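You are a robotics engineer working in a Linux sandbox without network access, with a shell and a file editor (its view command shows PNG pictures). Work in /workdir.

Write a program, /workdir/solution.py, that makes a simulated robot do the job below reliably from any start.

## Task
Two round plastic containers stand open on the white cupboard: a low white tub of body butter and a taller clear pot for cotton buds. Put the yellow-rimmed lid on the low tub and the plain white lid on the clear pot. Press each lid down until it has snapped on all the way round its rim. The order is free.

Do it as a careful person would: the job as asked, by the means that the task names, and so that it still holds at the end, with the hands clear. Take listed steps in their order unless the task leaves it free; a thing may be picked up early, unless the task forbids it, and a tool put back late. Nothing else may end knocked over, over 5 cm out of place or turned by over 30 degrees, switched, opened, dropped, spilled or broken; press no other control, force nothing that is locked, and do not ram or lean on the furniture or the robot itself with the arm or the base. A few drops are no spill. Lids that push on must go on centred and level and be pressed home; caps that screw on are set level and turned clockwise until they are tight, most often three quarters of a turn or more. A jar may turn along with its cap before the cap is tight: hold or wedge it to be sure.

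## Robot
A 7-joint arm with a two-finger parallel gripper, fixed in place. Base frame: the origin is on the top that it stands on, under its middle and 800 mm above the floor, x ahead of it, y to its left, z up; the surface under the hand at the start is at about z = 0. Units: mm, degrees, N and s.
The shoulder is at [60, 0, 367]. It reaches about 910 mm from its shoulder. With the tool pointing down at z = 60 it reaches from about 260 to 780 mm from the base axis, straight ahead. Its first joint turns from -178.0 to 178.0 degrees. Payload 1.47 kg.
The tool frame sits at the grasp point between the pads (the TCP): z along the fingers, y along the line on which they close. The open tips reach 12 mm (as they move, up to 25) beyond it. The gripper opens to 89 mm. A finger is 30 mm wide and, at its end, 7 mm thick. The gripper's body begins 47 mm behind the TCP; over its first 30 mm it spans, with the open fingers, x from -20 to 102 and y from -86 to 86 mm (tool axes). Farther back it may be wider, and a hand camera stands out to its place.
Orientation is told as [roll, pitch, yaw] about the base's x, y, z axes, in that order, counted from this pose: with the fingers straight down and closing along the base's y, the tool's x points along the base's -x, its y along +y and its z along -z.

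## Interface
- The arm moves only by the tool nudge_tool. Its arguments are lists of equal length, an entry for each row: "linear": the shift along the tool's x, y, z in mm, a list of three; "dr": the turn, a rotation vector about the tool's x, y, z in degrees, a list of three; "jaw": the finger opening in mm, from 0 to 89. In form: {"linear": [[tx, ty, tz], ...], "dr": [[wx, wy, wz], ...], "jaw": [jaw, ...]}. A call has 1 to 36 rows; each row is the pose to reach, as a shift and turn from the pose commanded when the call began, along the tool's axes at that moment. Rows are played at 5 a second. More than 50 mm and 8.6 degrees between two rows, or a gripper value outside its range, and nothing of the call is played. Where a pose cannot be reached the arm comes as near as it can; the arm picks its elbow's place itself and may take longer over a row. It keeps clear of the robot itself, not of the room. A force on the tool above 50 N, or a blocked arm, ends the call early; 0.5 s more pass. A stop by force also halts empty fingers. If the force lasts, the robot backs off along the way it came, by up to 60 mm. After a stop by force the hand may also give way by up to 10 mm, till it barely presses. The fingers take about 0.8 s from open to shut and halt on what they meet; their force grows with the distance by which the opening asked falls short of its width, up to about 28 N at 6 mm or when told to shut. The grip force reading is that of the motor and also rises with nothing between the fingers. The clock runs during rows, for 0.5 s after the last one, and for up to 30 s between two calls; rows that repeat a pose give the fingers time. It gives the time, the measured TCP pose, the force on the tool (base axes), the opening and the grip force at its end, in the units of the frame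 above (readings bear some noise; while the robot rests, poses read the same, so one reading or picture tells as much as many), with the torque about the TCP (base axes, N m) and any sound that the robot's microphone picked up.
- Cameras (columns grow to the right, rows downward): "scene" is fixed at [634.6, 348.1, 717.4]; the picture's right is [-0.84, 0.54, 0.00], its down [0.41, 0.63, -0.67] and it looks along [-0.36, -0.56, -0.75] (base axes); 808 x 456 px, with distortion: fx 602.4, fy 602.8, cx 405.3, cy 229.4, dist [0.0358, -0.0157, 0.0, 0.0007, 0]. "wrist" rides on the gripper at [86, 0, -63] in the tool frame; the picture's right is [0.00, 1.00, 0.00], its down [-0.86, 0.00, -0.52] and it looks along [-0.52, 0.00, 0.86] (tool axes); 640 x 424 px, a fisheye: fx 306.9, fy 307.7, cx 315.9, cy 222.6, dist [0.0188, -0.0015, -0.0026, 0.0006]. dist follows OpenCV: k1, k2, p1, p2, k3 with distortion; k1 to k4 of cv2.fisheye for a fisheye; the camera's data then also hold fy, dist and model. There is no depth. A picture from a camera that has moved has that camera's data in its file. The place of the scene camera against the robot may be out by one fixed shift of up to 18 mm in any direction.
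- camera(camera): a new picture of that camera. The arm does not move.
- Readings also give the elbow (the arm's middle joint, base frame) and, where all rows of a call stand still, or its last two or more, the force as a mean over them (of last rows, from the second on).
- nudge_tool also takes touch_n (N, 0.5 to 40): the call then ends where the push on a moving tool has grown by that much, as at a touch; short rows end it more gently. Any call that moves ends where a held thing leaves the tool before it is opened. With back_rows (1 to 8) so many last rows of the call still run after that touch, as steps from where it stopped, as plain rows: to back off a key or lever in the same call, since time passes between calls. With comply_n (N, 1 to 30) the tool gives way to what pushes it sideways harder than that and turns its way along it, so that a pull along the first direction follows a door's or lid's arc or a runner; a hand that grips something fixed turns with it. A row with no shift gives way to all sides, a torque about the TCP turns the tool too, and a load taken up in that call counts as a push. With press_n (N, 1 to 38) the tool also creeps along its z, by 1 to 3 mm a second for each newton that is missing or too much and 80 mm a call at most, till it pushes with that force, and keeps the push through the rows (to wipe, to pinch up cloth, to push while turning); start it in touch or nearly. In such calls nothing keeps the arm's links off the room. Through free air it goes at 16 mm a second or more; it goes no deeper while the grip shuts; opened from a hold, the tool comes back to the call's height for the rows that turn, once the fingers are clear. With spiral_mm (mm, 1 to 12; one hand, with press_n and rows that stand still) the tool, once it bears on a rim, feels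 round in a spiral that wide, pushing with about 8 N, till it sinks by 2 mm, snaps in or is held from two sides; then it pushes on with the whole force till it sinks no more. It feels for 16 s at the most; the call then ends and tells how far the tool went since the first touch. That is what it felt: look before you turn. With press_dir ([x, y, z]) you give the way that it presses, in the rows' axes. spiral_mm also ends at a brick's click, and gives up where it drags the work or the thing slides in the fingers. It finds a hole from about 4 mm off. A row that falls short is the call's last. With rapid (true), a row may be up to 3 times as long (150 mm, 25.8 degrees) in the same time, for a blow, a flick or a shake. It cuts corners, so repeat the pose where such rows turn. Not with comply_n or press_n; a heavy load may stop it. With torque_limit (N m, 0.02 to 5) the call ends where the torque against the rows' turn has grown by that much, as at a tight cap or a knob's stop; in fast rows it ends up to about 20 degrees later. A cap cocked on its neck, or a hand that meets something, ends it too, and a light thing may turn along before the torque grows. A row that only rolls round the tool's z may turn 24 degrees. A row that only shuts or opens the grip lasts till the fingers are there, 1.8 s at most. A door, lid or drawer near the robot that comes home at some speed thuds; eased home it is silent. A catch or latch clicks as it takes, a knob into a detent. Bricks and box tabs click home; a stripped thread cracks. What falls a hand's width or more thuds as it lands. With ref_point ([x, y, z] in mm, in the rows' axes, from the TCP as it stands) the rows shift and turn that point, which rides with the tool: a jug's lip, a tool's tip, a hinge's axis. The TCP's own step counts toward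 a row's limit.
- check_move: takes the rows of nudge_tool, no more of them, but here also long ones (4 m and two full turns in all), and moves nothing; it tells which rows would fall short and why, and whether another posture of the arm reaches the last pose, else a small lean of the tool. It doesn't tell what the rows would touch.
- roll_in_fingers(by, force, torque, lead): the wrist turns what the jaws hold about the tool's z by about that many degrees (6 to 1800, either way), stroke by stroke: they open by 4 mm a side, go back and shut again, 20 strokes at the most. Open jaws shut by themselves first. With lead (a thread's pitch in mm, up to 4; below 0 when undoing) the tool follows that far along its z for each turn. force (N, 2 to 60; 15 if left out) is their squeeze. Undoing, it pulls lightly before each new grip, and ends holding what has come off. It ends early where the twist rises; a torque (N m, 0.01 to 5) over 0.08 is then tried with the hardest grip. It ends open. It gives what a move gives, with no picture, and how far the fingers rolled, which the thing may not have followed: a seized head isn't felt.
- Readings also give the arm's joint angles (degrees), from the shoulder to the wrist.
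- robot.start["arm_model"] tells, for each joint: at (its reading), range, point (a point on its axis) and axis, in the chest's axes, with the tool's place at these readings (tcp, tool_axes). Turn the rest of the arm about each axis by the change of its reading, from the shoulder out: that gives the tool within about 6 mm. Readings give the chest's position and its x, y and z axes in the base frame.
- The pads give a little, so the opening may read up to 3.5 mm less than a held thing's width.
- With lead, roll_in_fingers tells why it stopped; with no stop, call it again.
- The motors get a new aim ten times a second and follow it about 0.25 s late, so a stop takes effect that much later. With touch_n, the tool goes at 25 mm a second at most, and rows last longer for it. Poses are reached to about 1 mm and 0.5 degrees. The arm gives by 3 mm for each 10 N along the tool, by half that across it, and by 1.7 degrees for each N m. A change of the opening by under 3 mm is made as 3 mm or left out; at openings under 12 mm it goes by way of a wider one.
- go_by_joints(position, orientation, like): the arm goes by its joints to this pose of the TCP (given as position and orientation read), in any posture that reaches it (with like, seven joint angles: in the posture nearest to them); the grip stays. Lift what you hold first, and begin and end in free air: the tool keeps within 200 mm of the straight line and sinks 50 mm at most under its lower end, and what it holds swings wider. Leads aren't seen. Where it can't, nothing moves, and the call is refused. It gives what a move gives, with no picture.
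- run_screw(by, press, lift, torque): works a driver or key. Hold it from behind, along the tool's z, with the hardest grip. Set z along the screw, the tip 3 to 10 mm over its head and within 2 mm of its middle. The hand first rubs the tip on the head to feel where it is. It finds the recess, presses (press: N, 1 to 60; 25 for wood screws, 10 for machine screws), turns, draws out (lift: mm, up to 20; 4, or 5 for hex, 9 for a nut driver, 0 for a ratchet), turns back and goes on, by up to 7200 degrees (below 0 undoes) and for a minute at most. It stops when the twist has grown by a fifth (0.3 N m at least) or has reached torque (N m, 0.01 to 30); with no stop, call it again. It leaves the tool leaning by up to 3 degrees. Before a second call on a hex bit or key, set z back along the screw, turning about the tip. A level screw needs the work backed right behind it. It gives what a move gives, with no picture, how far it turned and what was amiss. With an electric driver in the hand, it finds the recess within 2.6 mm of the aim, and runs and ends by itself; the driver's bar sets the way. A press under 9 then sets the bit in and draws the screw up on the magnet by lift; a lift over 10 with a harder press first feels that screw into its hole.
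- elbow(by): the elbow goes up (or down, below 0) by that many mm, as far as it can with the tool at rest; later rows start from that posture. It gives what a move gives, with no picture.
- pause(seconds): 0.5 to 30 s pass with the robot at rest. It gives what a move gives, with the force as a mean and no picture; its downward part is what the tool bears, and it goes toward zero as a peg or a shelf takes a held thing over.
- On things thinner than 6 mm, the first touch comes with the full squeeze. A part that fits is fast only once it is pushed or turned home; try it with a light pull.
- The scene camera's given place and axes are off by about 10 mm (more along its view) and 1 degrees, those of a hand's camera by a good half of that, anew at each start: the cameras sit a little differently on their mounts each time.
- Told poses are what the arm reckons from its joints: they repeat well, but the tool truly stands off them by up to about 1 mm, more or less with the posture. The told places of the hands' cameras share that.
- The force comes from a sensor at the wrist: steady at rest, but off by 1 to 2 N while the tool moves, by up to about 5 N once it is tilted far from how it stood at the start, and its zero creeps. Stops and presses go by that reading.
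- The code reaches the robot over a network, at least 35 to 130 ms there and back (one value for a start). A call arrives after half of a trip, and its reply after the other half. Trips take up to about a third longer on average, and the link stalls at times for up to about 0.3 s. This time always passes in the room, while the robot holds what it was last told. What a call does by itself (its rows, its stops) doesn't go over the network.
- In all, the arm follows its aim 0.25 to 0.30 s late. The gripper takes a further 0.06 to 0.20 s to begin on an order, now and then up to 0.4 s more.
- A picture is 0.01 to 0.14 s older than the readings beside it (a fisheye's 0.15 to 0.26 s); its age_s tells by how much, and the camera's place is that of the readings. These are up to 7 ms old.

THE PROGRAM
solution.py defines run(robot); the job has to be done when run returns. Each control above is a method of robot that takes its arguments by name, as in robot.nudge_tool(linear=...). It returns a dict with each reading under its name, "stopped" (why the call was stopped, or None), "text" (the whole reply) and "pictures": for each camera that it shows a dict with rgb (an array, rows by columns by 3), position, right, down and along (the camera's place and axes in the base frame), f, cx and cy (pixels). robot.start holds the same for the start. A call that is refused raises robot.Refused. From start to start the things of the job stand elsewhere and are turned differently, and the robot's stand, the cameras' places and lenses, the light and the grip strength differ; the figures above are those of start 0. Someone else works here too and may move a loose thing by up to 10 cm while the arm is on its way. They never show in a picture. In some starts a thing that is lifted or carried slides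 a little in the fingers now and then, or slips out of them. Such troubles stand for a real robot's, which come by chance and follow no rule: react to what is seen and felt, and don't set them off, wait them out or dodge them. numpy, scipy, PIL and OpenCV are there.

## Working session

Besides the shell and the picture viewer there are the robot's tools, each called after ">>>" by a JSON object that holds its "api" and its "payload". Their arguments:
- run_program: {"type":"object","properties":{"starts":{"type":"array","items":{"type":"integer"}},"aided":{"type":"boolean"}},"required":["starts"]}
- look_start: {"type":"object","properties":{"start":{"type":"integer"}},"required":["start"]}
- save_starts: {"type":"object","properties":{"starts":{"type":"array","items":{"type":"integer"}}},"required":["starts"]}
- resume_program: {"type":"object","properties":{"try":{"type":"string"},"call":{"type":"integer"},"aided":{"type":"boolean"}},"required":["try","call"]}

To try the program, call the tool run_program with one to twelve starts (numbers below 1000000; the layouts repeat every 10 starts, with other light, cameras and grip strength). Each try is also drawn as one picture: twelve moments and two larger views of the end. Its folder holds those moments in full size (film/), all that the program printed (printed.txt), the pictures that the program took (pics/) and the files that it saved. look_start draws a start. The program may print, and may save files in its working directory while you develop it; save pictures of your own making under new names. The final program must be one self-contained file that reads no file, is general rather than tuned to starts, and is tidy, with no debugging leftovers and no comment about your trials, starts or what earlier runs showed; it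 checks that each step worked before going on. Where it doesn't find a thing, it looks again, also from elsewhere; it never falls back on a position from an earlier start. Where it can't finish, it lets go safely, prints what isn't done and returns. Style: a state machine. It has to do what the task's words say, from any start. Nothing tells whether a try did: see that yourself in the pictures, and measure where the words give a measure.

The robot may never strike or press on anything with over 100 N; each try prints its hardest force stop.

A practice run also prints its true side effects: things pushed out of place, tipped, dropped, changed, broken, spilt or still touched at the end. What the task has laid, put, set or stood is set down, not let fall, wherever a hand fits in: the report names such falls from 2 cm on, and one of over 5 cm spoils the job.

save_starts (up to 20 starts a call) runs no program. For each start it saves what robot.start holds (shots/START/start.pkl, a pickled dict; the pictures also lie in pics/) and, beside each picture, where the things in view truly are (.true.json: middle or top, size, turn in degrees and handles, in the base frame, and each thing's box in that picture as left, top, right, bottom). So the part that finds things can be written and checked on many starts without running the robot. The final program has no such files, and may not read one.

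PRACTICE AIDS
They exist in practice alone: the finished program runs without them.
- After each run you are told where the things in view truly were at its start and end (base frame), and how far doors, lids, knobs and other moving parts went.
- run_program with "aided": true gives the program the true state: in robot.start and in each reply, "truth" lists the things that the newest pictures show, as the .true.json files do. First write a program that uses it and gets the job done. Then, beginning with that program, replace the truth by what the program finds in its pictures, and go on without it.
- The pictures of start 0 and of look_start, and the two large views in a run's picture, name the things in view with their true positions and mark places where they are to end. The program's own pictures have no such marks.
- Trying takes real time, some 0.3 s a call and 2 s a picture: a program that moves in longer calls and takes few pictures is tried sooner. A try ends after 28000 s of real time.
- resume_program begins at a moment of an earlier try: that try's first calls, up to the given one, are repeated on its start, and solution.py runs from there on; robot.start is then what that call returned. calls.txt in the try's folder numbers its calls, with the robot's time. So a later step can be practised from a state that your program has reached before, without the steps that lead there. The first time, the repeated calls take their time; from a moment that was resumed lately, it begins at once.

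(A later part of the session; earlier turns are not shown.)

View /workdir/runs/034_start1026/film.png

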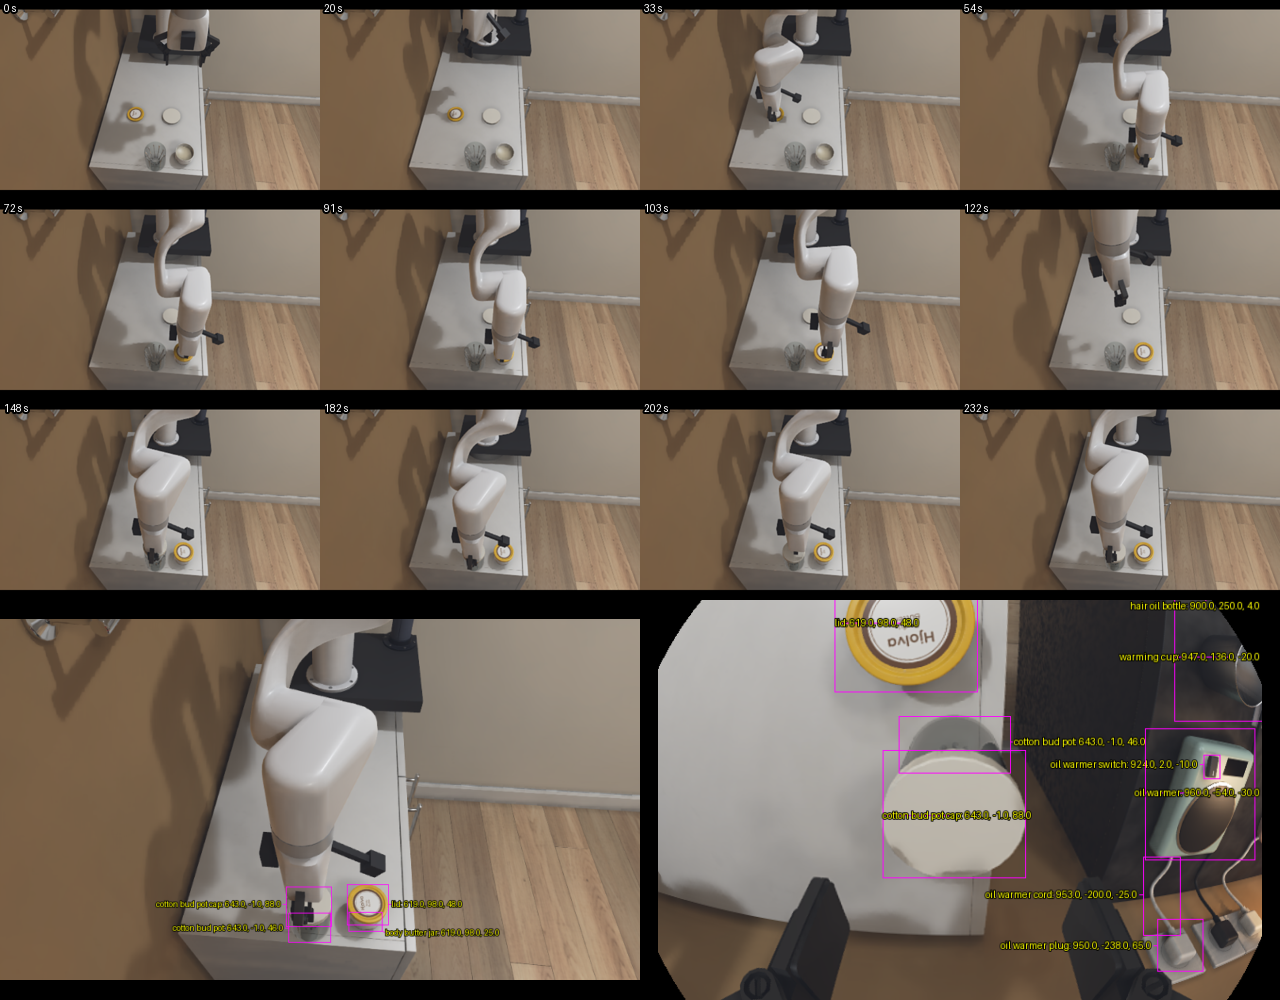

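View /workdir/runs/034_start1027/film.png

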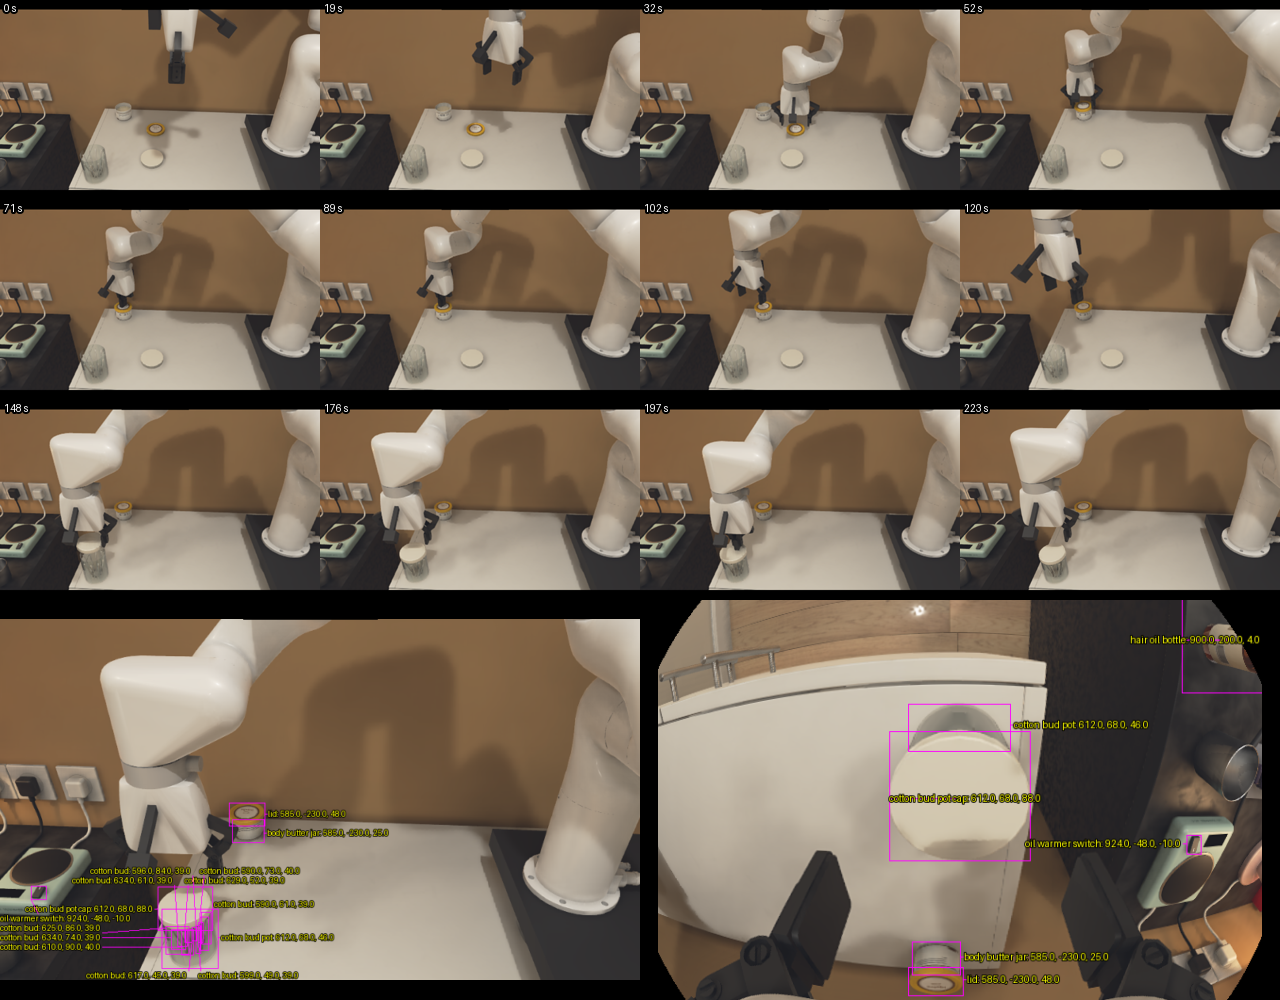

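```bash
cd /workdir && sed -n 755,842p solution.py; sed -n 936,952p solution.py
```

```text
        self.take_hold()
        hand.rise(12.0)
        return 'aim'

    def aim(self):
        """Carries the lid over its container, and measures both from close by."""
        hand, lid, box = self.hand, self.pair.lid, self.pair.box
        if box.centre is None or not self.lid_is_held_well():
            return 'put_down'
        self.facing = self.roomiest(lambda f: [self.hook_pose(f, out, -self.pair.depth, tilt)
                                               for out, tilt in ((self.run_up(), HOOK_TILT), (0.0, 0.0))],
                                    self.things_but(lid, box))
        position, axes = self.hook_pose(self.facing, 0.0, 0.0, 0.0)
        self.come_over(position, axes)
        for close in (False, True):
            if close:
                hand.descend(*self.hook_pose(self.facing, 0.0, 28.0 + self.tips_below_lid(), 0.0))
            shot = hand.look(margin=1)
            if not (self.see_held_lid(shot) and self.lid_is_held_well()):
                return 'put_down'
            if locate([shot.without(lid.hull())], box) < box.look.proof:
                return 'survey'
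        return 'seat'

    def seat(self):
        """Hooks the tilted lid's low side over the rim, draws it snug, swings it level and lowers it."""
        hand, pair = self.hand, self.pair
        out, low = self.run_up(), -pair.hook_depth
        hand.descend(*self.hook_pose(self.facing, out, 8.0 + self.tips_below_lid(), HOOK_TILT))
        beside, snug = (self.hook_pose(self.facing, o, low, HOOK_TILT) for o in (out, -2.0))
        swing = [self.hook_pose(self.facing, -2.0 - 1.5 * s, low, HOOK_TILT * (1 - s)) for s in np.arange(1, 9) / 8]
        swung = hand.play(glide(hand.goal, beside, 1.8) + glide(beside, snug, 1.5) + swing, touch_n=GUARD_N)
        landed = not swung or hand.feel_down(pair.depth - pair.hook_depth + 5.0, step=0.5, force=2.0)
        if hand.heard_snap or landed and self.see_held_lid(hand.look(margin=1)) and self.lid_lies_home():
            return 'release'
        hand.rise(30.0)
        self.misses += 1
        return 'aim' if self.misses < 5 else 'put_down'

    def release(self):
        self.place_held_lid()
        self.let_go()
        self.pair.seated, self.pair.strayed = True, False
        return 'inspect'

    def inspect(self):
        """Checks from above that the lid lies on its container, before and after pressing."""
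        hand, pair, lid = self.hand, self.pair, self.pair.lid
        self.facing = self.roomiest(lambda f: [self.pressing_pose(lid.centre, f)], self.things_but(lid, pair.box))
        position, axes = self.pressing_pose(lid.centre, self.facing)
        self.come_over(position, axes, position[2] + 65.0)
        shots = [hand.look()]
        hand.descend(position + 35.0 * UP, axes)
        if not search(shots + [hand.look()], lid, lid.centre, 60.0, pair.seat_z + np.arange(-3.0, 2.0, 1.5)):
            return 'survey'
        pair.box.centre = lid.centre * FLAT
        lid.centre = pair.box.centre + pair.seat_z * UP
        pair.done = pair.pressed_home
        return 'withdraw' if pair.done else 'press' if pair.seated or pair.snapped else 'pick'

    def press(self):
        """Presses the lid's middle until it snaps, then its rim all the way round, and feels whether it is level."""
        hand, pair = self.hand, self.pair
        hand.set_jaw(SHUT)
        heights = []
        for offset in [np.zeros(3), *(18.0 * heading(self.facing + np.arange(45.0, 360.0, 90.0)))]:
            position, axes = self.pressing_pose(pair.lid.centre + offset, self.facing)
            for force in PRESS_N:
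                hand.descend(position + UP, axes)
                height = hand.push_down(force) - position[2]
                if height < -8.0:
                    raise Hindered('the lid is not under the fingers')
                pair.snapped |= hand.heard_snap
                if pair.snapped:
                    break
            heights.append(height)
        hand.rise(20.0)
        hand.set_jaw(OPEN)
        pair.seated = max(heights) < 0.0
        pair.pressed_home = pair.snapped and np.ptp(heights[1:]) < 1.5
        return 'inspect'

    def withdraw(self):
        self.hand.rise_to(TRAVEL_Z)
        self.hand.heard_snap = False
        return 'next_lid'

    def put_down(self):
        return [thing for thing in things if thing.centre is not None and thing not in left_out]

    def lid_is_on_top(self, pair=None):
        pair = pair or self.pair
        held = pair is self.pair and self.grip is not None
        return not held and pair.lid.centre is not None and abs(pair.lid.centre[2] - pair.box.height) < 12.0

    def lid_lies_home(self):
        """Whether the lid is level, with its skirt down over the container's rim."""
        lid = self.pair.lid
        return lid.tilt < 3.0 and -3.5 < lid.centre[2] - self.pair.seat_z < 0.55 * self.pair.depth

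    # ------------------------------------------------------------ the held lid

    def holding(self):
        return self.grip is not None and self.hand.width > 2 * self.pair.lid.radius - 6.0
```

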